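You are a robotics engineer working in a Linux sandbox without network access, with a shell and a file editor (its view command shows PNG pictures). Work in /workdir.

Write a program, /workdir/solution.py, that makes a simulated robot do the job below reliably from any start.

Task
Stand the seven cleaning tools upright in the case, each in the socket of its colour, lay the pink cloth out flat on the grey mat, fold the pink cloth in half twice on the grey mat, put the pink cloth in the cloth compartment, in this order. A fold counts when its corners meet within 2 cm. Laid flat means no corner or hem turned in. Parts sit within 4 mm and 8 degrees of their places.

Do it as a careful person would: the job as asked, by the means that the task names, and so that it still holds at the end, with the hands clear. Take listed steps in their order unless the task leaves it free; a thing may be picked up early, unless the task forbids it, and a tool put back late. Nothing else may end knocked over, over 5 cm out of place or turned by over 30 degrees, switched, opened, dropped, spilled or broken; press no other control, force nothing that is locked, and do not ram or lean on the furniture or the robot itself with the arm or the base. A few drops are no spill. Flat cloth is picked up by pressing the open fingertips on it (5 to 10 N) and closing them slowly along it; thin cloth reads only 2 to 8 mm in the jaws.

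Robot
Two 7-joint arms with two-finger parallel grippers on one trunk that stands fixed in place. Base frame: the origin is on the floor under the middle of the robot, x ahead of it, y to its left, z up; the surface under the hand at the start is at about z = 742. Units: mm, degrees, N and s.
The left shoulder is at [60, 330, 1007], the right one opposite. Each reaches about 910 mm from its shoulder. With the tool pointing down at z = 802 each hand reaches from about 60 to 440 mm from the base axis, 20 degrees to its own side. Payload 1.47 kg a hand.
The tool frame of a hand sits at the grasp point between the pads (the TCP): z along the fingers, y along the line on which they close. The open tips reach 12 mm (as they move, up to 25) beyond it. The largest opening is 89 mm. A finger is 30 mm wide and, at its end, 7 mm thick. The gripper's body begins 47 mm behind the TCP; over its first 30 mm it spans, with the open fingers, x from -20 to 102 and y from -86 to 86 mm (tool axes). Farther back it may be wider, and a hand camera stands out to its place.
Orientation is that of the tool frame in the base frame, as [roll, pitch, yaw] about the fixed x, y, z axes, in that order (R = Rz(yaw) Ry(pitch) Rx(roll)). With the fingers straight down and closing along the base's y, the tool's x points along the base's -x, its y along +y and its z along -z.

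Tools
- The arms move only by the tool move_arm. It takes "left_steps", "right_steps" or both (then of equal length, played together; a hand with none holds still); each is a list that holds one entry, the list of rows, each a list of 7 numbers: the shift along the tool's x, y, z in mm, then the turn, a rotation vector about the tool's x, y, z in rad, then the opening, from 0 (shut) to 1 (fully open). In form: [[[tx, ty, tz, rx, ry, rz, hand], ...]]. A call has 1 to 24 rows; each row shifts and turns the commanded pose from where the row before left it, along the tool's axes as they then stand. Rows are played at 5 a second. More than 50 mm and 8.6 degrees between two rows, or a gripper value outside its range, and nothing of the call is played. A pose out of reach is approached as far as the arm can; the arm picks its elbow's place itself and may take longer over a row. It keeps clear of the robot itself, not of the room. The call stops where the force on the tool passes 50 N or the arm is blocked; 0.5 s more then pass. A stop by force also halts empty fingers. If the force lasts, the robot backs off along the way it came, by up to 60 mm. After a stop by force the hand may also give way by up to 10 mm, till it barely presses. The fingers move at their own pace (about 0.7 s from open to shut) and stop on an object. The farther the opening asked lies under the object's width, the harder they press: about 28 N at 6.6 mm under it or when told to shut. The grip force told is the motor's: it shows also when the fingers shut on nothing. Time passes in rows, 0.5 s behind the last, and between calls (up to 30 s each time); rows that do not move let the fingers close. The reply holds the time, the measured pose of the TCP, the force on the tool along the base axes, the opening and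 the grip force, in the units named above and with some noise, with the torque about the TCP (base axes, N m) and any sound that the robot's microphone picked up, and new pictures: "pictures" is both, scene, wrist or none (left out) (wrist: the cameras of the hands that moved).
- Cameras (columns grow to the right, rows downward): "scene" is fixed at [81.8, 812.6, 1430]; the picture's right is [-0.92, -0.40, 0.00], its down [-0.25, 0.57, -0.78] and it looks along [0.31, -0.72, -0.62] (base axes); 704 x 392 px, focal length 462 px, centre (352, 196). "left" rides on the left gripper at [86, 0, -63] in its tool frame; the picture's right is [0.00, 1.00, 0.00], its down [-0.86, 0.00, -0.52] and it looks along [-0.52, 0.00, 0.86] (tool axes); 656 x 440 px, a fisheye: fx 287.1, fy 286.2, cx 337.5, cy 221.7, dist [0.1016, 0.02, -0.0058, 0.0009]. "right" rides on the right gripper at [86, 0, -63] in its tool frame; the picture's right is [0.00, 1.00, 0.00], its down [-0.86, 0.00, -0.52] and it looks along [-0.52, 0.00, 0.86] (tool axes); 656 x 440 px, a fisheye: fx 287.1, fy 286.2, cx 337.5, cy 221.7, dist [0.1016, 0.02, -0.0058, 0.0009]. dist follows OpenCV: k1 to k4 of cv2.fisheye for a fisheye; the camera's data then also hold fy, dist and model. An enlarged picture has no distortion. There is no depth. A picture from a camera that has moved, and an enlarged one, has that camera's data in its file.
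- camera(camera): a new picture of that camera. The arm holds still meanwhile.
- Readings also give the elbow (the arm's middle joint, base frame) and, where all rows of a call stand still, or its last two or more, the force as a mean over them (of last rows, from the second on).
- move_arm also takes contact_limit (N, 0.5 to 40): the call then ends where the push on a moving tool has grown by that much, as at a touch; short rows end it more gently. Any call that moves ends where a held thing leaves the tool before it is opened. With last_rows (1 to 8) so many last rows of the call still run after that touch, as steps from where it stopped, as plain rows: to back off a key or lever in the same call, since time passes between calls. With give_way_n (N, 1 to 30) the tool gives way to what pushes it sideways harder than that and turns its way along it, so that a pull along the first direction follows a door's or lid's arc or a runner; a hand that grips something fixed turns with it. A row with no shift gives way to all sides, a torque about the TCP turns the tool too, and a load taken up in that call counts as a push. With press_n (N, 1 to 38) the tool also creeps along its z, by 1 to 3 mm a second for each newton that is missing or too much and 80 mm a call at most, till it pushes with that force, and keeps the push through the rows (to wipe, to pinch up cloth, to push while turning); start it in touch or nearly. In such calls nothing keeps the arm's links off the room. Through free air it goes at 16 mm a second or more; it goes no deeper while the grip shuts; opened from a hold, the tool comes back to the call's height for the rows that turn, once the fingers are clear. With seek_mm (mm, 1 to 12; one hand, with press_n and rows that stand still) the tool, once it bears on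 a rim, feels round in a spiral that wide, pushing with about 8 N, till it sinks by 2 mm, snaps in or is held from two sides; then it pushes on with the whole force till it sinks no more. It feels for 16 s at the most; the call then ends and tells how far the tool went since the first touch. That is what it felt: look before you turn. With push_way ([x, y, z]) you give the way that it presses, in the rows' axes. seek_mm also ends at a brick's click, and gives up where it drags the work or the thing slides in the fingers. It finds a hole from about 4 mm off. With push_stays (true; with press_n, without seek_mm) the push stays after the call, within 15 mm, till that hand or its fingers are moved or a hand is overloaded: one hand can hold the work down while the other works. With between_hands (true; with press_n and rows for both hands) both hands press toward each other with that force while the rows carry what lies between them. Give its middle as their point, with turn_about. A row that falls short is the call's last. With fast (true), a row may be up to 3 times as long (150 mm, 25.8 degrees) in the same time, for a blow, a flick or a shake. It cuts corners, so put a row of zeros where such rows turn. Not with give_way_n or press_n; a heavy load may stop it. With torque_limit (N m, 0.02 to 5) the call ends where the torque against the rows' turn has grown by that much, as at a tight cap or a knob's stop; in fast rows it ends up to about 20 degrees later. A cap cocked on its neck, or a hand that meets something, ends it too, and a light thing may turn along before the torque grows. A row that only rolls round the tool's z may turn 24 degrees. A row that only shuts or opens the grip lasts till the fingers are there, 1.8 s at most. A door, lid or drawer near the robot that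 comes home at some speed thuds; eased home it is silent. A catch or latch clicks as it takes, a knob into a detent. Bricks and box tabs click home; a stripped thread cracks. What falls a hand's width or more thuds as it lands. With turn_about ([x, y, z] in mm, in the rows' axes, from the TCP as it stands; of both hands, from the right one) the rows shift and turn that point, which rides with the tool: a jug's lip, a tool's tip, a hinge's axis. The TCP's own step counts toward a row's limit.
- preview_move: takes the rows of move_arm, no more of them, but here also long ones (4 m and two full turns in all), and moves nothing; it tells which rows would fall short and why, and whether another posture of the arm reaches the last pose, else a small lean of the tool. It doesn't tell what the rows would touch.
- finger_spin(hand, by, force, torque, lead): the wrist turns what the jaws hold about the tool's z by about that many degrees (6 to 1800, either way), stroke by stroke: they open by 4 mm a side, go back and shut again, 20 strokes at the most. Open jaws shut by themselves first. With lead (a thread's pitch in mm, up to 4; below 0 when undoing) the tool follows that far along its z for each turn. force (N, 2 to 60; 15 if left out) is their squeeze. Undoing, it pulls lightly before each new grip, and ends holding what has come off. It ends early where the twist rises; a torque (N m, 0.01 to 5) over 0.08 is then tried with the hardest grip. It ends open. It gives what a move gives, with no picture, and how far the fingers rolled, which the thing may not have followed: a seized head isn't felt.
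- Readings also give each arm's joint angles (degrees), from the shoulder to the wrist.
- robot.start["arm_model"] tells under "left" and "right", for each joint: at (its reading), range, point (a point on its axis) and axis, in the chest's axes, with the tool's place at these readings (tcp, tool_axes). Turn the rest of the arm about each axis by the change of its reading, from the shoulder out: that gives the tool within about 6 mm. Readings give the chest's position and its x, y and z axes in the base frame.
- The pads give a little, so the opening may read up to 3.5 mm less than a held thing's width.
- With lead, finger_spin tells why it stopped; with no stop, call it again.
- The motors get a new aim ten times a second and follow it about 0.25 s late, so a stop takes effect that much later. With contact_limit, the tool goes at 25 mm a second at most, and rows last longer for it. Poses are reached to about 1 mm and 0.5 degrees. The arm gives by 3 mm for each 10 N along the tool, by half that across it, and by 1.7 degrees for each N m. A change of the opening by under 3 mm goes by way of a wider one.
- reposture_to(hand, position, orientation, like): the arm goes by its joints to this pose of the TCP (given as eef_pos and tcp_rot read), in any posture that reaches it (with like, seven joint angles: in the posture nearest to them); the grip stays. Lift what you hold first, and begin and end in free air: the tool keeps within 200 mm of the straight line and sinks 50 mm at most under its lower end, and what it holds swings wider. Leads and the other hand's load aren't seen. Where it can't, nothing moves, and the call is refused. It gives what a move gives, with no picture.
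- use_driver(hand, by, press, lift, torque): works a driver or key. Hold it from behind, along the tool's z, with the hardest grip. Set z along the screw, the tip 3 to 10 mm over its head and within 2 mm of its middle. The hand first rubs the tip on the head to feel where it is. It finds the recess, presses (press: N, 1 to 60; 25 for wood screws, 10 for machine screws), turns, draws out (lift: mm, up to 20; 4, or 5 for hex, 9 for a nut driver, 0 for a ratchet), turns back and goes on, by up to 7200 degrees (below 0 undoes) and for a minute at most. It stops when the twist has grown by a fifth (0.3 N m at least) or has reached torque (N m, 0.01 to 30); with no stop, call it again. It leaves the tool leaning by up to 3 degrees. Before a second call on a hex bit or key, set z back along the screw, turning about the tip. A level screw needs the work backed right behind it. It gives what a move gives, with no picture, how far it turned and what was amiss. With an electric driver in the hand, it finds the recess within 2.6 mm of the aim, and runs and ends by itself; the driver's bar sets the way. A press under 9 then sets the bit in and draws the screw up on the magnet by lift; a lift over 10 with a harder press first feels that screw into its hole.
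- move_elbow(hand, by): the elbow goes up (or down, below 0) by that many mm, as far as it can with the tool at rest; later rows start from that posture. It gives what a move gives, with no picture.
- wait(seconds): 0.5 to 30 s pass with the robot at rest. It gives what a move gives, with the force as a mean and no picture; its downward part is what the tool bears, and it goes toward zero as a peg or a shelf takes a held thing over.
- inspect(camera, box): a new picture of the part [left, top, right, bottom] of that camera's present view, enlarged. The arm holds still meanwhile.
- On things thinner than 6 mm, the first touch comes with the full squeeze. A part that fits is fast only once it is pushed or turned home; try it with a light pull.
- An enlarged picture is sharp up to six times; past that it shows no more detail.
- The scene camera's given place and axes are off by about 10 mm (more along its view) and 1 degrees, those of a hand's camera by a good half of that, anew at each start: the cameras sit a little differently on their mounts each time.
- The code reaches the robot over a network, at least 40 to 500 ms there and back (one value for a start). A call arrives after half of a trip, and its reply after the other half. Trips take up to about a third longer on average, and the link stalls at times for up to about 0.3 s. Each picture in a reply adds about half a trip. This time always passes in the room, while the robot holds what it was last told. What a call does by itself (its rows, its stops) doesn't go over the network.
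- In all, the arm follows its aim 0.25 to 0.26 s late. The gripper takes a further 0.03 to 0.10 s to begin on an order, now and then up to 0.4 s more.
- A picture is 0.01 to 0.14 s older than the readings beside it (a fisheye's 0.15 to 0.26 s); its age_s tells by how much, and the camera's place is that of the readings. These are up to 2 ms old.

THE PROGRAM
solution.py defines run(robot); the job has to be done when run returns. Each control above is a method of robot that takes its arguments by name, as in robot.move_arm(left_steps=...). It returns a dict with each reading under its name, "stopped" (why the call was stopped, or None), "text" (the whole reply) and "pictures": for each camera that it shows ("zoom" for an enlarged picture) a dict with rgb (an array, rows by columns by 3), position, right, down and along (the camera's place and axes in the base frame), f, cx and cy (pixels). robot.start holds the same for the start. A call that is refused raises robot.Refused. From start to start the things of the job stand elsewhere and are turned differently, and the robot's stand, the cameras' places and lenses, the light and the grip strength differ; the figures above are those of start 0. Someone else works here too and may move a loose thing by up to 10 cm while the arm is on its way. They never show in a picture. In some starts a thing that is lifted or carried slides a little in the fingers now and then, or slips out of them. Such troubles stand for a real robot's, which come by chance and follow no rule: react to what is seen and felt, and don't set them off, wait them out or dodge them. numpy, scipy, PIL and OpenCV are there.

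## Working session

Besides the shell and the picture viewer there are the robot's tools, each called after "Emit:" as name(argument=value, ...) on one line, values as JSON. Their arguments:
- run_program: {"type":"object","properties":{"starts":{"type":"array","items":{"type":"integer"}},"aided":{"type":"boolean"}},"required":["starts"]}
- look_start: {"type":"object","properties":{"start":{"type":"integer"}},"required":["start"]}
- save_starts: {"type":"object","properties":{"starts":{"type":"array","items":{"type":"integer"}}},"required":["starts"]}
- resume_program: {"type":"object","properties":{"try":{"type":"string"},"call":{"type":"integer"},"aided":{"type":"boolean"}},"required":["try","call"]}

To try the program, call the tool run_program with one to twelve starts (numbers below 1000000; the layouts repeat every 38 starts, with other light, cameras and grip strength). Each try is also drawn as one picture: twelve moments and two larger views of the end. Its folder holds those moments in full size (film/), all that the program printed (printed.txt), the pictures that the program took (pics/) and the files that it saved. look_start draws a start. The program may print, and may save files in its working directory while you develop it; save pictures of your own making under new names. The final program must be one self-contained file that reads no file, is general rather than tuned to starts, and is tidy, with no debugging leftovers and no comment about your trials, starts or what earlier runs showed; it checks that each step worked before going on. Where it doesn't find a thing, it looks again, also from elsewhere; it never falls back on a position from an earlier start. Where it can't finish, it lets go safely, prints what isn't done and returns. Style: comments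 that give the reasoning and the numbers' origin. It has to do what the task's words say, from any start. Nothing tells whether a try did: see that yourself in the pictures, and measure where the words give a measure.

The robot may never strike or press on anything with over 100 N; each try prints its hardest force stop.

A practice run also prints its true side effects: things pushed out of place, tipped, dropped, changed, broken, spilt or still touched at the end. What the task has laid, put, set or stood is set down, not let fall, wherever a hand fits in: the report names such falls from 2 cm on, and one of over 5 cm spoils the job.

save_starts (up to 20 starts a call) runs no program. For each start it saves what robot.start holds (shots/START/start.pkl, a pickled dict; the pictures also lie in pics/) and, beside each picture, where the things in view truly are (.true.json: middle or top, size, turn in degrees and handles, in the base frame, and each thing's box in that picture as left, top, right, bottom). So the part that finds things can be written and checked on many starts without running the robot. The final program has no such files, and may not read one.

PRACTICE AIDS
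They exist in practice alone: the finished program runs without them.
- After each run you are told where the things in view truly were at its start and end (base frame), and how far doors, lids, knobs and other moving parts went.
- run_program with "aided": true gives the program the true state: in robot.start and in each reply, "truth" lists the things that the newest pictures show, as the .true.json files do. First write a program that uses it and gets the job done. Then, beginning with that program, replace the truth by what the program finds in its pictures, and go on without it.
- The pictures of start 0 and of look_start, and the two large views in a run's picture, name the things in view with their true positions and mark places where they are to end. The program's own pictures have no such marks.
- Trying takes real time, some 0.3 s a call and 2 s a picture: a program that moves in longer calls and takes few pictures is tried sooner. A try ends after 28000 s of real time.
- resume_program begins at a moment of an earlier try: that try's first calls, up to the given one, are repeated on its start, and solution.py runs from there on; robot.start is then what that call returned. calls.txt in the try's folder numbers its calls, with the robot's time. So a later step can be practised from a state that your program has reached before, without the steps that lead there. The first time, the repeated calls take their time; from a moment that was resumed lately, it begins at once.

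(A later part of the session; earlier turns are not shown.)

```bash
cd /workdir; cat runs/071_start7/log.txt | cut -c1-250; python3 w/mont.py 2 800 runs/071_start7/o0043.png runs/071_start7/s0045.png runs/071_start7/t0051.png runs/071_start7/film.png; cat src/60_cloth.py
```

```text
[5 278s]   . e_arm 4  2r R [ 493.5 -180.9 1082.9] F[-0.3 -0.3 -0.3] g89.0/0 J[ 65 -20 -39 116 -15  66  11]  
[8 279s] outline area 0.98 open 0.97 top 755.0 truth [[705, -263, 747], [678, 5, 752], [416, -18, 743], [432, -292, 743]]
[8 279s] fold [-52.  -86.5] 180 1 [12, 12] 18.0
[9 283s]   . e_arm 1  2r R [ 493.  -181.9 1082.9] F[ 0.3 -0.7  0.1] g89.0/0 J[ 65 -20 -39 117 -15  66  11]  
[10 287s]   . e_arm 16  2r R [ 566.7 -275.5  837.5] F[0.5 1.  0.2] g58.0/0 J[ 46  26 -48 116  39  54  61]  
[11 288s]   . e_arm 1  1r L [ 360.4  500.2 1029.9] F[ 0.1 -0.4  0.9] g88.9/0 J[-23 -26  -5 132  -2  74  -2]  
[12 292s]   . e_arm 16  2r L [541.3  -5.4 838.9] F[ 0.2 -0.3 -0.9] g57.8/0 J[ 14  28  20 107   1  40 -54]  
[15 296s]   . e_arm 4  1r L [544.6 -22.  783.6] F[-0.1  0.2  0.3] g57.8/0 J[ 16  35  19 105  -2  34 -52] R [ 566.6 -259.6  783.9] F[ 0.  -0.3 -0.6] g58.0/0 J[ 43  32 -42 116  45  49  57]  
[16 297s]   . e_arm 2  1r L [544.1 -22.1 772.5] F[-0.2  0.4 -0.1] g57.8/0 J[ 17  36  18 105  -2  32 -52] R [ 567.  -262.5  772.4] F[ 0.7 -0.1 -0.3] g58.0/0 J[ 42  33 -41 116  46  48  56]  
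[17 300s]   . e_arm 8 {'press_n': 8.0} 5r L [545.9 -23.5 766.7] F[-1.   3.5  7.9] M[ -4 -13  -5] rot[11.8 -0.1] g59.1/3 J[ 18  38  18 104  -3  32 -51] R [ 568.2 -260.7  766.8] F[-3.6 -1.2  8.3] M[-4  9  1] rot[-11.8  -0. ] g59.3/3 J[ 42  34 -40 116  
[18 310s]   . e_arm 12 {'press_n': 8.0} 32r L [549.1 -24.1 770.4] F[3.4 1.  9. ] M[14 -6  2] rot[12.1 -1.1] g5.3/3 J[ 18  37  18 104  -3  32 -51] R [ 568.1 -261.5  770.1] F[-2.   0.1  7.7] M[-6  2  2] rot[-11.9   0.1] g4.8/3 J[ 42  34 -40 116  47  48
[19 312s]   . e_arm 4  7r L [545.5 -23.8 792.4] F[ 0.  -0.5  0.1] g3.2/23 J[ 16  35  19 104  -2  35 -52] R [ 565.9 -261.3  795.5] F[ 0.2 -0.4 -0.7] g3.0/22 J[ 43  30 -42 116  43  50  59]  
[19 312s] pinched l 3.2 corner [ -24.8 -105.4   11. ]
[19 312s] pinched r 3.0 corner [  26.6 -105.2   18.6]
[20 317s]   . e_arm 20  13r L [302.4 -62.6 908.8] F[-1.5  0.5 -0.2] g3.2/22 J[ 23  -4  33 134  14  41 -44] R [ 305.9 -299.7  907.4] F[-0.1  0.4  0.2] g3.0/22 J[ 33 -49 -34 161 -15  64 106]  
[21 319s]   . e_arm 4  3r L [303.1 -60.2 907.4] F[ 0.3 -0.5  0.3] g3.2/22 J[ 23  -4  33 135  15  40 -45] R [ 305.5 -302.4  908.4] F[ 0.4  0.7 -0.4] g3.0/22 J[ 33 -49 -35 161 -15  64 106]  
[22 320s]   . elbow 0  4r R [ 305.4 -302.3  908.3] F[ 0.4  0.1 -0.8] g3.0/22 J[ 14 -42 -16 161   1  62  92]  
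[23 326s]   . e_arm 24  22r L [516.7 -57.8 781.2] F[ 0.1  0.3 -0.9] g3.2/22 J[ 15  67  25  53  13  90 -58] R [ 516.4 -304.   778.8] F[ 0.3 -0.9  0.6] g3.0/22 J[  9  54 -17  73  21 104  83]  
[24 327s]   . e_arm 1  4r L [525.8 -57.8 777.9] F[-0.7  1.1  0.1] g3.2/22 J[ 16  72  25  45  13  94 -57] R [ 525.4 -303.6  774.8] F[ 0.3  0.5 -1.6] g3.0/22 J[  7  59 -16  66  21 108  85]  
[25 327s] ONCE max 2 [[112, 136, 1], [108, -140, 1], [108, -139, 3], [111, 138, 2]] top 31.0
[27 330s]   . elbow 0  2r L [525.5 -58.2 778.1] F[ 0.1 -0.1  0.5] g3.2/22 J[ 16  72  25  45  13  94 -57]  
[28 335s]   . e_arm 21  16r L [ 302.5 -118.8  907.1] F[ 0.2 -0.3 -0.8] g3.2/22 J[ 29   6  31 125   5  40 -34] R [ 305.  -363.7  908.8] F[ 0.   0.1 -0.3] g3.0/22 J[  8 -41 -24 159  -4  64  82]  
[29 337s]   . e_arm 4  3r L [ 302.5 -121.7  907.1] F[-0.3 -0.7  1.2] g3.2/22 J[ 29   6  31 124   4  40 -33] R [ 304.5 -363.2  907.9] F[ 0.7 -0.7  0.3] g3.0/22 J[  8 -41 -24 159  -4  64  82]  
[30 343s]   . e_arm 24  20r L [ 513.8 -116.   778.8] F[-0.5  0.2 -0.3] g3.2/22 J[ 16  67  29  58  14  78 -57] R [ 518.5 -360.6  778.6] F[-0.4 -1.2 -0.1] g3.0/22 J[  7  57 -22  71  20 105  78]  
[31 344s]   . e_arm 1  4r L [ 520.6 -115.5  776.3] F[ 0.5  0.2 -0.2] g3.2/22 J[ 16  68  30  56  14  78 -58] R [ 526.3 -361.5  775. ] F[-1.2 -0.2  0.7] g3.0/22 J[  5  61 -22  64  20 109  79]  
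[32 344s] ONCE max 2 [[109, 132, -16], [109, -139, 1], [109, -139, 3], [109, 134, -14]] top 31.0
[34 348s]   . e_arm 9  6r L [ 561.9 -115.5  786.5] F[ 0.2 -1.  -0.8] g20.6/0 J[ 16  72  30  46  14  79 -59] R [ 579.  -363.2  787.5] F[ 0.1 -0.3 -0.5] g20.0/0 J[  3  63 -21  54  22 108  80]  
[35 350s]   . e_arm 4  1r L [ 557.2 -115.5  867.3] F[ 0.1 -1.1  0.3] g20.6/0 J[ 14  64  31  50  15  83 -56] R [ 578.9 -361.8  868.7] F[ 0.8 -0.1  0. ] g20.0/0 J[  2  58 -21  50  21 117  82]  
[36 350s] FOLDED max 7 [[-163, -203, -26], [-159, 54, 1], [-159, 53, 3], [-163, -210, -23]] top 26.0
[37 352s]   . e_arm 2  1r L [ 558.9 -115.9  949.2] F[ 0.  -0.6 -0.8] g20.6/0 J[ 13  57  33  50  17  85 -53]  
[38 354s]   . elbow 0  1r L [ 559.2 -116.2  949.6] F[0.2 0.5 1.2] g20.6/0 J[ 20  54  17  49  30  88 -57]  
[39 358s]   . e_arm 19  3r L [ 358.   502.4 1027.6] F[0.3 1.1 0.2] g88.8/0 J[-16 -27 -12 132  -6  74   0]  
[40 364s]   . e_arm 21  4r R [ 493.9 -178.  1078.2] F[-1.3  0.  -0.3] g88.9/0 J[ 24 -14  -4 117  -2  64   1]  
[43 365s] outline area 0.42 open 0.44 top 768.0 truth [[397, -358, 716], [401, -101, 743], [401, -102, 745], [397, -365, 719]]
[43 365s] folded? 1 [124.  252.3 126.5 252.7] [4.7 3.7 0.4 5.1]
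[45 365s] flip [ 446.1 -102.2] [0. 1.] 250.79
[46 369s]   . e_arm 1  1r R [ 493.9 -177.9 1078.4] F[-0.5  0.   0.3] g88.9/0 J[ 24 -14  -4 117  -2  64   1]  
[47 372s]   . e_arm 13  2r R [ 445.5 -400.2  838. ] F[ 0.3 -0.5  0.6] g62.3/0 J[ -2  35 -39 116  59 102 -73]  
[48 374s]   . elbow 0  1r R [ 445.5 -399.9  838.2] F[ 0.2 -0.2  0.7] g62.3/0 J[-22  29 -16 117  52  93 -67]  
[49 379s]   . e_arm 23  7r R [ 445.  -373.1  753.9] F[-0.2  0.8 -0.4] g4.1/4 J[-22  39 -13 118  56  84 -73]  
[50 379s] scooped 4.1 max 38 [[-152, -207, -12], [-160, 53, 1], [-161, 51, 2], [-151, -226, 21]] top 26.0
[52 386s]   . e_arm 24  23r R [ 444.8 -163.4  823.2] F[ 0.7 -0.6  0.1] g4.1/4 J[ 29  24  11 115 -36  77  62]  
[53 389s]   . e_arm 7  8r R [ 446.5 -113.5  773.9] F[-0.7  0.   0.3] g3.6/4 J[ 39  44  10  96 -39  90  68]  
[54 391s]   . e_arm 10  7r R [443.5 -51.7 783.7] F[-1.1 -0.6  0.6] g19.5/0 J[ 44  51  11  82 -37  98  67]  
[55 393s]   . e_arm 4  1r R [448.2 -53.3 864.2] F[-0.8 -0.3  0.4] g19.5/0 J[ 44  43  10  82 -36 104  62]  
[55 393s] Traceback (most recent call last):
  File "solution.py", line 2265, in run
    f.fold_again(o); o=f.look(); f.is_folded(o,2); sceneshot(site,o.grown(30))
    ~~~~~~~~~~~~^^^
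  File "solution.py", line 2197, in g
    r = f(*a, **k); after(r, *a, **k); return r
  File "solution.py", line 2044, in fold_again
    self.trails[1:], self.known_corners = [bearing(end - start)], corners[1:]
                                                         ^^^^^
NameError: name 'start' is not defined. Did you mean: 'stage'?

# ------------------------------------------------------------------------------------------
# Spreading the cloth
# ------------------------------------------------------------------------------------------
# Standing on their corners, the fingers take the cloth along; standing flat, they often slide.
INWARD_TILT = (12, 20, 28)
ANY_TILT = (*INWARD_TILT, 0, -12, -22, -32)
# Ways of laying hanging cloth down, as (distance from the end, height, lean). The hands go
# further than the cloth is long, so that its end is dragged a little and can't tuck under.
STRIP_PATH = ((420, 370, 0), (310, 325, 0), (170, 225, 0), (0, 150, 0))
TRIANGLE_PATH = ((300, 230, 0), (215, 180, 0), (100, 110, 0), (25, 45, 15), (0, 15, 25))
SHEET_PATH = ((290, 235, 0), (215, 190, 0), (100, 115, 0), (25, 50, -10), (-8, 28, -20), (0, 10, -15))


def rectangle(near, far, half):
    return np.array([(near, -half), (far, -half), (far, half), (near, half)], float)


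# Where the cloth ends up, from the line between the hands.
TRIANGLE = np.array([(0, -150), (0, 150), (200, 0)])
SHEET = rectangle(-20, CLOTH_SIZE - 60, HALF)
SHEET_TURNS = np.arange(-10, 11, 5)     # more would not fit on the mat


class Spreader(Handler):
    """Gets the cloth from any heap to lying flat on the mat.

    One hand takes it beside a free corner and draws it out into a strip, whose far end is the
    opposite corner. Laid down by these two, it forms a triangle with a third corner at the apex.
    Held beside two neighbouring corners, it hangs open and is laid out."""

    def __init__(self, site):
        super().__init__(site)
        self.known_corners = []     # where the last step has left corners of the cloth
        self.pulls = []             # the ends of the laid sheet that are yet to be pulled
        self.relaid = False         # whether the last step was to lay it out by two corners

    def overview(self, hand):
        """A view from over the mat, and the cloth's rough outline in it."""
        rig, mat = self.rig, self.site.mat
        if not self.holding(rig.other(hand)):
            rig.rest(rig.other(hand))
        with suppress(FellShort):
            rig.move(hand.to(hand.view_pose(at_height(mat.middle, MAT_Z), 420, above=18), OPEN))
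        rig.settle()
        return Outline.seen(hand.look(), mat.middle, 450)

    def look(self, hand=None, heights=False):
        """The outline of the cloth on the mat; its heights take three more views."""
        rig, hand = self.rig, hand or self.rig.right
        outline = self.overview(hand)
        if outline is None or np.any(np.abs(self.site.mat.to_local(outline.middle)) > MAT_SIZE / 2):
            raise Astray("the cloth is not on the mat")
        view = hand.look_closely(outline.grown(12))
        outline = Outline.seen(view, outline.middle, 240) or outline
        if heights:
            others = []
            for slant, aside in ((28, 0), (-12, 26), (-12, -26)):
                rig.move(hand.to(hand.view_pose(at_height(outline.middle, MAT_Z), 380, slant, above=18, aside=aside)))
                rig.settle()
                others.append(hand.look_closely(outline.grown(20)))
            outline.measure_heights(view, others)
        return outline

    def likelihood(self, corner):
        return corner.promise + any(length(corner.at - known) < 45 for known in self.known_corners) / 2

    def pair_holds(self, edges, tilts, sides=(1, -1)):
        """(cost, hold) for the ways in which the two hands can pinch pleats into two edges.
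        The cloth is to trail to the left (side 1) or the right (-1) of the line between them."""
        middle, line = (edges[0].middle + edges[1].middle) / 2, bearing(edges[1].middle - edges[0].middle)
        ahead = np.mean([hand.heading(middle) for hand in self.rig.hands])
        hands = self.rig.hands[::-1] if wrap(line - ahead) > 0 else self.rig.hands
        for cost, poses in self.pinches({hand: pleat_poses(edge, tilts) for hand, edge in zip(hands, edges)}):
            for side in sides:
                yield cost, Hold(Frame(middle, line + 90 * side), poses)

    def plans(self, holds, turns, shape, path, sequel=lambda goal: 0, shift=(0, 0)):
        """(cost, hold, goal) for laying each hold down with each turn that leaves the arms
        uncrossed. sequel gives what the next step will cost from there."""
        places = {}
        for (cost, hold), turn in itertools.product(holds, turns):
            tips = {hand: hold.frame.to_local(pose.to_base(TIP)) for hand, pose in hold.poses.items()}
            if tips[self.rig.left][1] * np.cos(np.radians(turn)) <= 0:
                continue
            if turn not in places:
                stations = {hand: [tip, tip + (0.85 * path[0][0], 0)] for hand, tip in tips.items()}
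                strain, goal = self.place(turn, shape, stations, shift)
                places[turn] = strain + sequel(goal), goal.middle
            strain, middle = places[turn]
            yield cost + strain, hold, Frame(middle, wrap(turn, hold.frame.turn))

    def first_hold(self, outline):
        """The best one-handed hold beside a free corner, and whether that corner lies back along
        the outline (way 1) or ahead (-1). Failing that, a hold away from any corner."""
        edges, options = [], []
        for corner, way in itertools.product(outline.corners[:5], (1, -1)):
            edge, doubt = outline.edge(corner.along + way * OFF_CORNER)
            short = max(OFF_CORNER - corner.runs[int(way < 0)], 0)
            edges.append((doubt - 2 * self.likelihood(corner) + short / 30, edge, way))
        for along in np.arange(0, len(outline.points) * OUTLINE_PITCH, 30):
            edges.append((*outline.edge(along)[::-1], 1))
        for doubt, edge, way in sorted(edges, key=lambda entry: entry[0]):
            if len(options) < 12 and outline.off_corners(edge):
                options += [(doubt + cost / 20 + way * hand.side / 10 + hand.side / 10, Hold(edge, poses), way)
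                            for hand in self.rig.hands for cost, poses in self.pinches({hand: pleat_poses(edge, ANY_TILT)})]
        if not options:
            raise Astray("no edge of the cloth can be reached")
        return min(options, key=lambda option: option[0])[1:]

    def draw_out(self, hold, twist):
        """Lifts the cloth by one hand and drags its lower end into the other one's reach."""
        (hand,), hold, plans = hold.poses, hold.moved(hold.present), []
        for turn in range(50, 151, 10):
            cost, goal = self.place(-hand.side * turn, [(80, 0), (200, -90), (200, 90), (300, -90), (300, 90), (370, 0)],
                                    {hand: [(0, 0), (360, 0)], self.rig.other(hand): [(200, -50), (200, 50)]})
            plans += [(cost + abs(turn - 100) / 100 + abs(off) / 30,
                       Hold(Frame(hold.frame.middle, hold.frame.turn + twist + off), hold.poses), goal)
                      for off in range(-60, 61, 20)]
        hold, goal = self.choose(plans, STRIP_PATH, "draw the cloth out")
        self.hoist(hold, goal, *STRIP_PATH[0][:2], over=80)
        self.lay(hold, goal, STRIP_PATH)
        return goal

    def far_edges(self, hand, strip):
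        """Looks at the free end of a strip for places beside the corner there, which may be
        curled or half hidden. This hold only has to stretch the strip, so any near it will do."""
        end = strip.to_base((220, 0))
        with suppress(FellShort):
            self.rig.move(hand.to(hand.view_pose(at_height(end, MAT_Z), 300, 10), OPEN))
        self.rig.settle()
        outline = Outline.seen(hand.look_closely(at_height(strip.to_base(rectangle(60, 340, 130)), MAT_Z)), end, 200)
        if outline is None:
            raise Slipped("the cloth is not where it was laid")
        distances = length(outline.points - strip.middle) * (strip.to_local(outline.points)[:, 0] > 60)
        if distances.max() < 140:
            raise Setback("the cloth hangs bunched up")
        ends = [corner.along for corner in outline.corners
                if corner.promise > 0.2 and length(corner.at - strip.middle) > distances.max() - 15]
        edges = [outline.edge(along + way * OFF_CORNER) for along in (*ends, np.argmax(distances) * OUTLINE_PITCH) for way in (1, -1)]
        log('far', distances.max(), [(round(c.promise, 2), strip.to_local(c.at), c.runs) for c in outline.corners if c.along in ends], [round(e[1], 2) for e in edges])
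        return outline, [edge for edge, _ in sorted(edges, key=lambda option: option[1]) if outline.off_corners(edge)]

    def apex_edges(self, hand):
        """Looks for the free corner at the end of the hem that begins by the other hand, and for
        the place beside it on its other hem."""
        outline, edges = self.look(hand), []
        for corner in outline.corners:
            offset = self.rig.other(hand).tip[:2] - corner.at
            facing = corner.sides @ unit(offset)
            edge, doubt = outline.edge(corner.along + (1, -1)[np.argmin(facing)] * OFF_CORNER)
            if corner.promise > 0.2 and 170 < length(offset) < 280 and facing.max() > 0.9 and doubt < 0.7:
                log('apex', corner.promise, length(offset), facing, doubt)
                edges.append((abs(length(offset) - 245) / 40 + doubt - corner.promise, edge))
        return outline, [edge for _, edge in sorted(edges, key=lambda option: option[0])]

    def join(self, anchor, outline, edges, side, width, turns, shape, path, **wishes):
        """The free hand joins the anchoring one on one of these edges, and they lay the cloth
        down, trailing to the left (side 1) or right (-1) of the line from the anchor to the
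        other hand. Returns hold and goal, or None if there is no way to."""
        first, = anchor.poses
        second = self.rig.other(first)
        for edge in edges:
            line = bearing(edge.middle - first.tip[:2])
            frame = Frame((edge.middle + first.tip[:2]) / 2, line + 90 * side)
            options = self.pinches({first: [(0, first.pose)], second: pleat_poses(edge, ANY_TILT)})
            for _, poses in sorted(options, key=lambda option: option[0]):
                # Each hand will turn its pleat to run toward the other.
                twists = {first: line - anchor.present.turn, second: line + 180 - edge.turn}
                slack = Hold(frame, {hand: Pose.putting(TIP, at_height(pose.to_base(TIP), MAT_Z), pose.yaw + wrap(twists[hand]),
                                                        INWARD_TILT[0] * toward(line + 180 * (hand is second)))
                                     for hand, pose in poses.items()})
                plans = self.plans([(0, slack.widened((width - slack.width) / 2))],
                                   turns + 90 * (side - first.side), shape, path, **wishes)
                try:
                    hold, goal = self.choose(plans, path, "lay the cloth down")
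                except NoRoom:
                    continue
                self.pinch(self.hover(Hold(frame, poses), outline))
                return self.lay_taut(hold, goal, path), goal
        return None

    def lay_taut(self, hold, goal, path):
        back, height = path[1][0], path[0][1]
        slack = hold.widened((length(self.rig.left.tip - self.rig.right.tip) - hold.width) / 2 - 6)
        self.hoist(slack, goal, back, height, over=HALF / 2)
        hold = self.stretch(hold, goal, back, height)
        self.lay(hold, goal, path)
        return hold

    def leave_sheet(self, hold, goal, side=1):
        """The sheet is least tidy where it was held, most so on the left (side 1) or the right of
        the way it trails. So it is first pulled away from there."""
        self.release(hold.poses)
        turn = 90 * round(goal.turn / 90)
        self.pulls, self.known_corners = [turn - 90 * side * k for k in range(2, 8)], []

    def open_up(self, outline):
        """From a heap by way of strip and triangle to the open sheet."""
        anchor, way = self.first_hold(outline)
        first, = anchor.poses
        second = self.rig.other(first)

        def apex_cost(goal):
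            """Will the second arm get past the first one to the apex?"""
            tips = {first: (0, 150 * way), second: (160, -20 * way)}
            poses = {hand: Pose.putting(TIP, at_height(goal.to_base(tip), MAT_Z + HOVER * (hand is second)),
                                        hand.heading(goal.middle)) for hand, tip in tips.items()}
            return (max(40 - arm_clearance(poses, 0), 0) / 10
                    + max(length((poses[second].tcp - second.shoulder)[:2]) - 660, 0) / 15)

        log('anchor', first.name, way, anchor.frame.middle)
        self.pinch(self.hover(anchor, outline))
        self.known_corners = []
        for twist in (0, 60, -60):
            seen = self.far_edges(second, self.draw_out(anchor, twist))
            if self.join(anchor, *seen, way, 300, way * np.arange(-40, 21, 10), TRIANGLE, TRIANGLE_PATH, sequel=apex_cost):
                self.known_corners = [second.tip[:2]]
                self.release([second])
                laid = self.join(anchor, *self.apex_edges(second), -way, 245, SHEET_TURNS, SHEET, SHEET_PATH, shift=(100, 40 * way))
                return self.leave_sheet(*laid, -way) if laid else self.release([first])
            self.rig.rest(second)
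        raise Setback("the second hand found no place on the cloth")

    def lay_by_end(self, outline):
        """Lays the cloth out anew from two free corners with a whole hem between them, held
        beside them on their other hems. Tells whether there were such corners."""
        options = []
        for first, second in outline.hems():
            edges, doubts = zip(outline.edge(first.along - OFF_CORNER), outline.edge(second.along + OFF_CORNER))
            likelihood = self.likelihood(first) + self.likelihood(second)
            log('end', first.at, second.at, doubts, likelihood)
            # On a cloth that is nearly open, even a curled corner is surely one of its own.
            if max(doubts) < 1 + outline.share and likelihood > 1 - outline.share:
                plans = self.plans(self.pair_holds(edges, ANY_TILT, (1,)), np.r_[SHEET_TURNS, SHEET_TURNS + 180],
                                   SHEET, SHEET_PATH, shift=(100, 0))
                with suppress(NoRoom):
                    options.append((sum(doubts) - likelihood, *self.choose(plans, SHEET_PATH, "lay the cloth out")))
        if options:
            _, hold, goal = min(options, key=lambda option: option[0])
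            self.pinch(self.hover(hold, outline))
            self.leave_sheet(self.lay_taut(hold, goal, SHEET_PATH), goal)
        return bool(options)

    def on_mat(self, points, margin=0.0):
        return np.all(np.abs(self.site.mat.to_local(points)) < MAT_SIZE / 2 - margin)

    def pull(self, outline, turn):
        """Slides the sheet so that it trails with that bearing, by the leading corners or else
        by the middle between them. The mat holds the rest back, which takes out ridges and
        unrolls a hem that is tucked under."""
        k = outline.side_before(turn)
        frame = Frame(outline.mid_side(k).middle, turn)
        inward, along = frame.to_local(outline.points).T
        # A short side may have a corner tucked under, where pressing would leave a crease.
        lacking = CLOTH_SIZE - outline.sides[k]
        aside = max(outline.sides[k] / 2 - 25 - max(1.5 * lacking, 0), 80)

        def touches(hand, station):
            point = at_height(frame.to_base((inward[np.abs(along - station) < 15].min() + 24, station)), MAT_Z)
            for outward, yaw in itertools.product((0, 15, -15, 28, -28, 42), (turn, turn + 180)):
                lean = 10 * toward(turn) + outward * toward(hand.heading(point))
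                yield abs(outward) / 40, Pose.putting(TIP, point + corner_drop(length(lean)) * UP, yaw, lean)

        (left, right), gaps = self.rig.hands, {1: 70, 2: 0}
        room = MAT_SIZE / 2 @ np.abs(toward(turn)) - frame.to_local(self.site.mat.middle)[0] + inward.min() - 20
        longest = np.clip(room, 60 if outline.share < 0.95 else 10, 110)
        plans = [(cost - 3 * len(poses) - way / 20, Hold(frame, poses), Frame(frame.to_base((-way, 0)), turn))
                 for stations in ({left: aside, right: -aside}, {left: -aside, right: aside}, {left: 0}, {right: 0})
                 for cost, poses in self.pinches({hand: touches(hand, at) for hand, at in stations.items()}, gaps[len(stations)])
                 for way in np.arange(longest, 9, -15)]
        hold, goal = self.choose(plans, ((0, 0, 0),), "pull the cloth smooth")
        log('pull', turn, length(goal.middle - frame.middle), aside, [h.side * int(length(p.lean)) for h, p in hold.poses.items()])
        self.press(self.hover(hold, outline, gaps[len(hold.poses)]), DRAW)
        self.draw(hold.poses, frame, length(goal.middle - frame.middle), np.clip(lacking / 2 + 5, 3, 10))

    def is_flat(self, outline):
        """A hem turned in takes 20 mm off two sides, and a corner turned in leaves 15 missing.
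        While many pulls are still to come, even low ridges are not put up with."""
        log('flat?', outline.share, outline.sides, outline.missing)
        leeway = 1 - len(self.pulls) / 12
        return (outline.share > 0.95 and np.all(np.abs(outline.sides - CLOTH_SIZE) < 15 * leeway)
                and outline.missing.max() < 10 * leeway and self.on_mat(outline.points))

    def spread(self, outline):
        """Takes the cloth one step nearer to lying flat."""
        if self.pulls and outline.share > 0.7:
            return self.pull(outline, self.pulls.pop(0))
        self.pulls, outline = [], self.look(heights=True)
        # If laying it out by two corners has left it doubled, they were not its own.
        self.relaid = (outline.share > 0.7 or not self.relaid) and self.lay_by_end(outline)
        if not self.relaid:
            self.open_up(outline)

    def fetch(self):
        """Brings the cloth from wherever it lies to the middle of the mat."""
        site, rig = self.site, self.rig
        rig.rest(rig.right)
        outline = site.search(rig.left, lambda view: Outline.seen(view, site.mat.to_base(TABLE_FROM_MAT.mean(axis=0)), 480), "cloth")
        middle = outline.points.mean(axis=0)
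        places = (middle + np.array([0.0, 0.4, 0.8])[:, None, None] * (outline.points[::150] - middle)).reshape(-1, 2)
        for place, hand in itertools.product(places[site.on_table(places, 30)], rig.hands):
            heading, point = hand.heading(place), at_height(place, site.ground(place))
            options = [(0, Pose.putting(finger_reach(PINCH_GAP) * UP, point + corner_drop(tilt) * UP, heading, tilt * toward(heading)))
                       for tilt in (*INWARD_TILT, -12, 40)]
            for _, poses in self.pinches({hand: options}):
                hold = Hold(Frame(place, heading), poses)
                self.pinch(self.hover(hold, outline))
                return self.let_go()
        raise Setback("the cloth is out of reach")

    def let_go(self):
        """Lays what the hands hold on the mat and takes them clear. It is lowered on a slope,
        since it would coil up into a tight heap if it came straight down."""
        rig, mat = self.rig, self.site.mat
        hands = [hand for hand in rig.hands if self.holding(hand)]
        for hand in rig.hands:
            if hand not in hands:
                rig.move(hand.to(gap=max(hand.asked_gap, 20)))
                rig.rest(hand)
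        if hands:
            middle = np.mean([hand.tip for hand in hands], axis=0)
            way, height = (np.array([115, -115 * hands[0].side]), 360) if len(hands) == 1 else (np.array([100, 0]), 240)
            stations = at_height(middle, MAT_Z + height), at_height(mat.middle + way, MAT_Z + height), at_height(mat.middle - way, MAT_Z + 22)
            rig.move(*(together({hand: hand.tip_pose(hand.tip - middle + station, hand.pose.yaw) for hand in hands}, stride=20)
                       for station in stations))
            self.release(hands)
        for hand in hands:
            rig.rest(hand)
```

View /workdir/w/a.png

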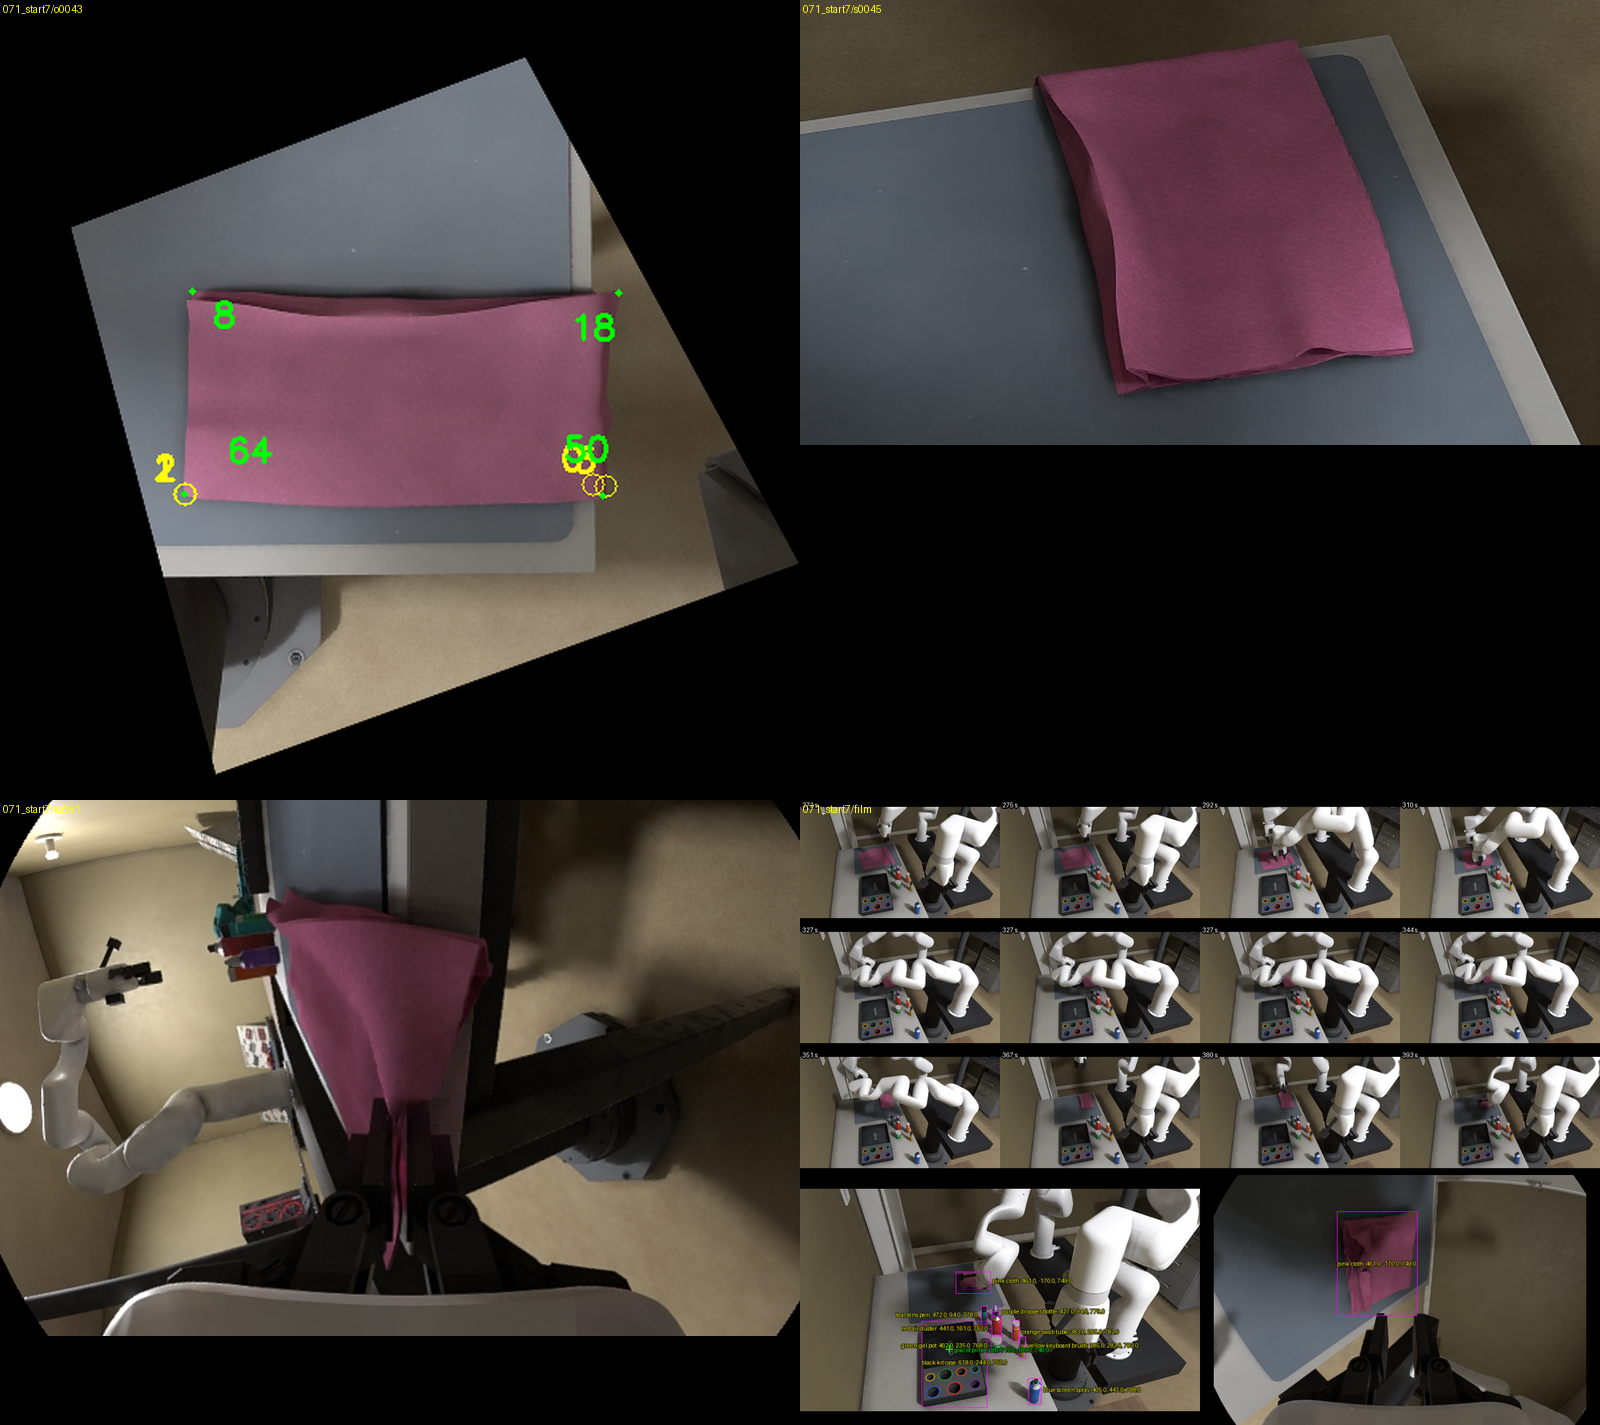

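```bash
cd /workdir; grep -E 'max|fold' runs/070_start7/log.txt | cut -c1-200; diff <(sed -n '/^FOLD_PATH/,/def packet_holds/p' runs/070_start7/solution.py) <(sed -n '/^FOLD_PATH/,/def packet_holds/p' runs/071_start7/solution.py) | head -20; sed -n '/^def run(robot)/,$p' runs/070_start7/solution.py | tail -60; cat src/10_base.py
```

```text
[8 279s] fold [-52.  -86.5] 180 1 [12, 12] 18.0
[25 326s] ONCE max 2 [[111, 137, 1], [110, -135, 1], [109, -136, 2], [110, 139, 1]] top 26.0
[32 343s] ONCE max 4 [[107, 131, -22], [113, -136, 1], [112, -136, 2], [106, 134, -19]] top 26.0
[36 350s] FOLDED max 7 [[-161, -204, -27], [-165, 50, 1], [-164, 50, 3], [-162, -211, -25]] top 11.0
[43 364s] folded? 1 [127.2 257.  125.2 250.4] [4.  2.  0.7 3.3]
[49 377s] scooped 3.2 max 11 [[-150, -203, -17], [-165, 49, 1], [-165, 48, 3], [-156, -206, -8]] top 13.0
[56 392s] FOLDED max 31 [[-164, 76, 12], [-165, 48, 1], [-165, 49, 2], [-165, 79, 8]] top 30.0
[60 397s] folded? 2 [127.6 155.4 125.4 152.6] [0.8 2.2 2.9 0.5]
4c4
< FLIP_PATH = ((0, 0, 65), (0.07, 40, 35), (0.25, 70, 5), (0.5, 82, -20), (0.75, 70, -40), (0.93, 40, -50), (1, 14, -50))
---
> FLIP_PATH = ((0, 0, 65), (0.07, 40, 35), (0.25, 70, 5), (0.5, 82, -20), (0.75, 70, -40), (0.93, 40, -55), (1, 18, -55))
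69,70c69,70
<         self.site.travel(hand, station(BITE + 15, 60, 55), 55)
<         self.rig.move(*(hand.to(station(*place, 55), stride=12) for place in ((BITE + 15, -25), (0, -25), (0, 0))),
---
>         self.site.travel(hand, station(BITE + 15, 60, 62), 62)
>         self.rig.move(*(hand.to(station(*place, 62), stride=12) for place in ((BITE + 15, -OVERHANG), (0, -OVERHANG), (0, 0))),
78,81c78,82
<         start, end = corners + OFF_HEMS * unit(ends.mean(axis=1) - corners)
<         bite = (self.brink - start[1] - OVERHANG + BITE) * unit(end - start)
<         log('flip', start, end, bite)
<         ideals = self.flip_poses(start + bite, end - bite)
---
>         end = corners[1] + OFF_HEMS * unit(ends[1].mean(axis=0) - corners[1])
>         along = unit(ends[1].mean(axis=0) - ends[0].mean(axis=0))
>         span = (end[1] - self.brink + OVERHANG - BITE) / along[1]
>         log('flip', end, along, span)
    f = getattr(obj, name)
    def g(*a, **k): before(*a, **k); return f(*a, **k)
    setattr(obj, name, g)
_pre(Packer, 'take', lambda s, g, p: log('grip', g.kind.name, g.hand.name[0], g.tilt))
def shot(v, tag='t'): cv2.imwrite('%s%04d.png' % (tag, _N[0]), np.asarray(v.picture['rgb'])[..., ::-1])
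def tipshot(hand): hand.rig.settle(); shot(hand.look_closely(hand.pose.to_base(TIP + np.array([[0, -55, -30], [30, 75, 45]]))))
def sceneshot(site, pts):
    rig=site.rig
    if not hasattr(site,'sv'): site.sv=View(rig.robot.camera(camera='scene')['pictures']['scene'],np.zeros(6))
    p=np.clip(site.sv.project(pts),0,site.sv.size-1); shot(View(rig.robot.inspect(camera='scene',box=[int(v) for v in (*p.min(0),*p.max(0))])['pictures']['zoom'],np.zeros(6)),'s')
def _after_pinch(r, s, poses, *a, **k):
    for h in poses:
        tipshot(h); log('pinched', h.name[0], h.gap, 'corner', min((h.pose.to_local(c) - TIP for c in ctruth()), key=length, default=None))
def _mark(s, hold, o, *a):
    o._marks = list(hold.poses.values()); _draw(o)
def cspread():
    C = ctruth(); return sorted(int(length(a - b)) for a, b in itertools.combinations(C, 2) if length(a - b) < 120), (C[:, 2] - 742).tolist()
_hook(Handler, 'gather', _after_pinch)
_pre(Handler, 'hover', _mark)
_hook(Outline, 'measure_heights', lambda r, o, *a: _draw(o))
_hook(Handler, 'stretch', lambda r, s, h, *a: log('taut', *[length(np.subtract(*(p.to_base(TIP) for p in x.poses.values()))) for x in (h, r)]))
def stage(site, name, hands=None, pic=False):
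    rig = site.rig; hands = hands or rig.hands
    if pic:
        T = np.array([h.tip for h in hands]); sceneshot(site, np.r_[T + [120, 120, 20], T - [120, 120, -20], at_height(T + [120, 120, 0], 742), at_height(T - [120, 120, 0], 742)])
    else: rig.robot.camera(camera='scene')
    C = ctruth(); log('STAGE', name, cspread()[0], 'top', TRUTH['pink cloth']['top_z'] - 742, *[h.name[0] + str(length(C - h.tip).astype(int)) for h in hands], (C - [0, 0, 742]).astype(int).tolist())
CFG=([[4.55, 6.32, 8.73, -0.13, 0.51, -1.38], [1.26, 6.89, -6.73, -0.18, 0.92, -0.99]], [560.0, -155.0], [618.0, 244.0, -94.0])
def resumed(robot, mounts, mat, case):
    rig=Rig(Spy(robot)); site=Site(rig)
    for h,m in zip(rig.hands,mounts): h.mount=np.array(m)
    site.mat=Frame(np.array(mat,float),0); site.case=Frame(np.array(case[:2],float),case[2]); site.tools={k:site.socket(k) for k in KINDS}
    rig.robot.camera(camera='scene'); site.tools.update({k:Tool(k,at_height(TRUTH[k.name]['centre'],TRUTH[k.name]['foot_top_z'][0]),UP) for k in KINDS if k.name in TRUTH})
    return site
def keep(v,h,tag='p',**k):
    pickle.dump(dict(pic={k: x for k, x in v.picture.items() if k != 'rgb'}, png=cv2.imencode('.png', v.picture['rgb'])[1], position=v.position, axes=v.axes, white=v.white, tip=h.tip, yaw=h.pose.yaw, truth=ctruth(), **k), open(tag+'%04d.pkl' % _N[0], 'wb')); shot(v,tag)
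_LAST=[None]; _HOLD=[None]; _BOOK=[None]
def rel(site,name,goal,hands=None):
    if hands:
        T=np.array([h.tip for h in hands]); sceneshot(site, np.r_[T+[100,100,30],T-[100,100,-30],at_height(T+[100,100,0],742),at_height(T-[100,100,0],742)])
    else: site.rig.robot.camera(camera='scene')
    C=ctruth(); log(name,'max',max(cspread()[0],default=0),np.c_[goal.to_local(C),C[:,2]-742].round().astype(int).tolist(),'top',TRUTH['pink cloth']['top_z']-742)
_pre(Handler,'lay',lambda s,hold,g,path:path==PACKET_PATH and rel(s.site,'hang',g,list(hold.poses)))
_hook(Handler,'lay',lambda r,s,hold,g,path:path==FOLD_PATH and rel(s.site,'ONCE',g))
_hook(Folder,'fold_once',lambda r,s,o:rel(s.site,'FOLDED',s.site.mat))
_hook(Folder,'scoop',lambda r,s,p:(rel(s.site,'scooped %.1f'%s.rig.right.gap,s.site.mat),shot(s.rig.right.look())))
_hook(Folder,'fold_again',lambda r,s,o:rel(s.site,'FOLDED',s.site.mat))
_hook(Folder,'is_stowed',lambda r,s:log('STOWED',r,cspread(),(s.site.case.to_local(ctruth())-COMPARTMENT_AT).round().tolist()))
def tipshot(h): pass
def _limit(s,*a):
    if _SIM[0]>LIMIT: raise TimeoutError
_pre(Folder,'spread',_limit); _pre(Folder,'draw_out',_limit)
LIMIT=9999
def run(robot):
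    site=resumed(robot,*CFG); f=Folder(site); rig=site.rig
    try:
        f.fold_once(f.look()); o=f.look(); f.is_folded(o,1); sceneshot(site,o.grown(30))
        f.fold_again(o); o=f.look(); f.is_folded(o,2); sceneshot(site,o.grown(30))
    except Exception:
        log(traceback.format_exc())
"""Packs the cleaning kit: seven tools into their sockets, then the cloth, spread and folded.

Everything is found with the two hand cameras, which are first calibrated on the case's
coloured rings. Every step is a loop of look, act, look again, so a thing that was moved or
that slipped is simply found anew. Lengths are in mm and angles in degrees, in the base frame.
"""
import itertools
from contextlib import suppress
from dataclasses import dataclass, replace
from functools import cached_property, lru_cache

import cv2
import numpy as np
from scipy.ndimage import gaussian_filter1d, map_coordinates, maximum_filter1d
from scipy.optimize import least_squares
from scipy.spatial import cKDTree
from scipy.spatial.transform import Rotation

# ------------------------------------------------------------------------------------------
# The workplace and the things (sizes as measured; their places are always looked for)
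# ------------------------------------------------------------------------------------------
TABLE_Z = 740.0
MAT_Z = 742.0
MAT_SIZE = np.array([380.0, 360.0])
TABLE_FROM_MAT = np.array([[-210.0, -192.0], [320.0, 650.0]])     # its corners; a wall is behind
CASE_SIZE = np.array([298.0, 188.0])
CASE_TOP = 770.0
CASE_FLOOR = 746.0
COMPARTMENT_AT = np.array([55.0, 0.0])     # in the case's axes, x along its length
COMPARTMENT_SIZE = 180.0
RING_WIDTH = 4.0
SOCKET_PLAY = 1.0                   # a socket's radius exceeds its tool's by this much
CLOTH_SIZE = 275.0                  # as it lies; it stretches to 280
HALF = CLOTH_SIZE / 2
CLOTH_HUE = 335.0
UP = np.array([0.0, 0.0, 1.0])


@dataclass(frozen=True)
class Kind:
    """A cleaning tool: a coloured cylinder with a neutral top, and the socket it belongs in."""
    name: str
    hue: float          # of body and ring, in white light
    socket: tuple       # in the case's axes
    radius: float
    rims: tuple         # (radius, height) of each edge round it, from the top of the body up

    @property
    def body(self):
        return self.rims[0][1]

    @property
    def height(self):
        return self.rims[-1][1]

    @property
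    def shoulder(self):
        """The height up to which it has its full width."""
        return max(height for radius, height in self.rims if radius >= self.radius)


KINDS = (       # in packing order: those held lowest go first, while there is most room
    Kind("green gel pot", 129, (-69, 23), 18, ((18.3, 44), (18.3, 54.5), (16.8, 56))),
    Kind("purple dropper bottle", 268, (-122, -62), 13, ((13, 52), (7, 58.5), (7, 68), (2.5, 79))),
    Kind("yellow keyboard brush", 42, (-69, 69), 10, ((10, 58), (8.2, 66), (8, 86))),
    Kind("blue screen spray", 222, (-122, 62), 16, ((16, 74), (8, 82), (6, 86), (6, 96), (5, 97))),
    Kind("teal lens pen", 181, (-69, -69), 9.5, ((9.8, 64), (9.8, 74.5), (8.3, 76))),
    Kind("orange swab tube", 19, (-69, -26), 12, ((12.3, 72), (12.3, 82.5), (10.8, 84))),
    Kind("red air duster", 2, (-122, 0), 17, ((17, 82), (8, 90), (6, 94), (6, 104), (5, 105))),
)


class Setback(Exception):
    """A step did not go as planned; its caller makes things safe, looks and tries again."""


class FellShort(Setback):
    """An arm could not get to its pose, or was held off by the other one."""


class NoRoom(Setback):
    """No way to do a step has both room and reach; nothing has moved yet."""


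class Astray(Setback):
    """The cloth has to be brought back to the middle of the mat."""


class Slipped(Setback):
    """What a hand held has left it."""


# ------------------------------------------------------------------------------------------
# Geometry
# ------------------------------------------------------------------------------------------
def toward(angle):
    """The level unit vector (or vectors) with that bearing."""
    angle = np.radians(angle)
    return np.stack([np.cos(angle), np.sin(angle)], axis=-1)


def bearing(vector):
    return float(np.degrees(np.arctan2(vector[1], vector[0])))


def wrap(angle, middle=0.0, period=360.0):
    """The equivalent angle nearest to middle."""
    return (angle - middle + period / 2) % period - period / 2 + middle


def length(vectors):
    return np.linalg.norm(vectors, axis=-1)


def unit(vectors):
    return vectors / np.maximum(np.linalg.norm(vectors, axis=-1, keepdims=True), 1e-9)


def at_height(points, z):
    points = np.asarray(points, float)[..., :2]
    return np.concatenate([points, np.full(points.shape[:-1] + (1,), float(z))], axis=-1)


def swing(lean):
    """The rotation that swings what hangs down out along a level vector, by its length in degrees."""
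    return Rotation.from_rotvec([lean[1], -lean[0], 0], degrees=True)


def outside(*excess):
    """The distance from a box or cylinder, given by how much a point exceeds each extent."""
    excess = np.array(excess)
    return np.linalg.norm(np.maximum(excess, 0), axis=0) + np.minimum(excess.max(axis=0), 0)


@dataclass(frozen=True)
class Frame:
    """Where something lies on the table and how it is turned."""
    middle: np.ndarray
    turn: float

    def to_base(self, local):
        return self.middle + np.asarray(local) @ toward([self.turn, self.turn + 90])

    def to_local(self, points):
        return (np.asarray(points)[..., :2] - self.middle) @ toward([self.turn, self.turn + 90]).T

    def corners(self, size):
        return self.to_base(np.array([[-1, -1], [1, -1], [1, 1], [-1, 1]]) * size / 2)


@dataclass(frozen=True)
class Pose:
    """A hand's pose. From straight down, with its camera on the side that yaw points to, the
    fingers swing out by lean. Unlike roll, pitch and yaw these numbers blend smoothly, and yaw
    tells which way the wrist turns."""
    tcp: np.ndarray
    yaw: float
    lean: np.ndarray = (0.0, 0.0)

    @cached_property
    def axes(self):
        return (swing(self.lean) * Rotation.from_euler("xz", [180, self.yaw], degrees=True)).as_matrix()

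    @classmethod
    def with_axes(cls, tcp, axes, rough_yaw):
        lean = np.degrees(np.arccos(np.clip(-axes[2, 2], -1, 1))) * toward(bearing(axes[:, 2]))
        return cls(tcp, wrap(bearing(swing(-lean).apply(axes[:, 0])), rough_yaw), lean)

    @classmethod
    def putting(cls, local, point, yaw, lean=(0.0, 0.0)):
        """The pose that puts a point given in the tool's axes on a point in the room."""
        return cls(point - cls(point, yaw, lean).axes @ local, yaw, lean)

    def __add__(self, shift):
        return Pose(self.tcp + shift, self.yaw, self.lean)

    def moved_with(self, start, end):
        """The same pose on a thing that has moved from one frame on the table to another."""
        turn = Frame(np.zeros(2), end.turn - start.turn)
        return Pose(at_height(end.to_base(start.to_local(self.tcp)), self.tcp[2]),
                    self.yaw + turn.turn, turn.to_base(self.lean))

    def to_base(self, local):
        return self.tcp + np.asarray(local) @ self.axes.T

    def to_local(self, points):
        return (points - self.tcp) @ self.axes


# ------------------------------------------------------------------------------------------
# Pictures
# ------------------------------------------------------------------------------------------
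class View:
    """A picture with its camera, corrected by mount (a shift and a turn in the camera's axes)
    and by white (the colour in which it shows a neutral surface)."""

    def __init__(self, picture, mount, white=1.0):
        self.picture, self.white = picture, white
        given = np.array([picture["right"], picture["down"], picture["along"]])
        self.position = picture["position"] + mount[:3] @ given
        self.axes = Rotation.from_rotvec(mount[3:] @ given, degrees=True).apply(given)
        self.focal = np.array([picture["f"], picture.get("fy", picture["f"])])
        self.centre = np.array([picture["cx"], picture["cy"]]) - 0.75       # as array indices
        self.size = np.array(picture["rgb"].shape[1::-1])

    @cached_property
    def rgb(self):
        return (np.asarray(self.picture["rgb"]) / self.white).astype(np.float32)

    def _image_radius(self, angle):
        if self.picture.get("model") != "fisheye":
            return np.tan(np.minimum(angle, 1.5))
        return angle * np.polyval([*self.picture["dist"][::-1], 1.0], angle ** 2)

    def project(self, points):
        seen = (np.asarray(points) - self.position) @ self.axes.T
        angle = np.arctan2(length(seen[..., :2]), seen[..., 2])
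        return self.centre + self.focal * unit(seen[..., :2]) * self._image_radius(angle)[..., None]

    def on_level(self, pixels, z):
        """Where the rays of these pixels meet the level z."""
        offset = (pixels - self.centre) / self.focal
        angles = np.linspace(0, 1.5, 1500)
        angle = np.interp(length(offset), self._image_radius(angles), angles)[..., None]
        rays = np.concatenate([unit(offset) * np.sin(angle), np.cos(angle)], axis=-1) @ self.axes
        return self.position + rays * (z - self.position[2]) / rays[..., 2:]

    def shows(self, points):
        pixels = self.project(points)
        return np.all((pixels >= 0) & (pixels <= self.size - 1), axis=-1)

    def sample(self, image, points):
        """A one-channel image's values where these points appear (0 outside the picture)."""
        pixels = self.project(points)
        return map_coordinates(image, [pixels[..., 1], pixels[..., 0]], order=1)

    def resample(self, image, grid):
        """The image as it falls on a grid of points, such as that of level_grid."""
        pixels = self.project(grid).astype(np.float32)
        return cv2.remap(image, pixels[..., 0], pixels[..., 1], cv2.INTER_LINEAR)


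def level_grid(middle, half, z, pitch):
    """A square of points round middle; x grows with the column and y with the row."""
    steps = np.arange(-half, half + pitch / 2, pitch)
    return at_height(np.stack(np.meshgrid(steps, steps), axis=-1) + middle[:2], z)


def peak(image):
    return np.unravel_index(np.argmax(image), image.shape)
```

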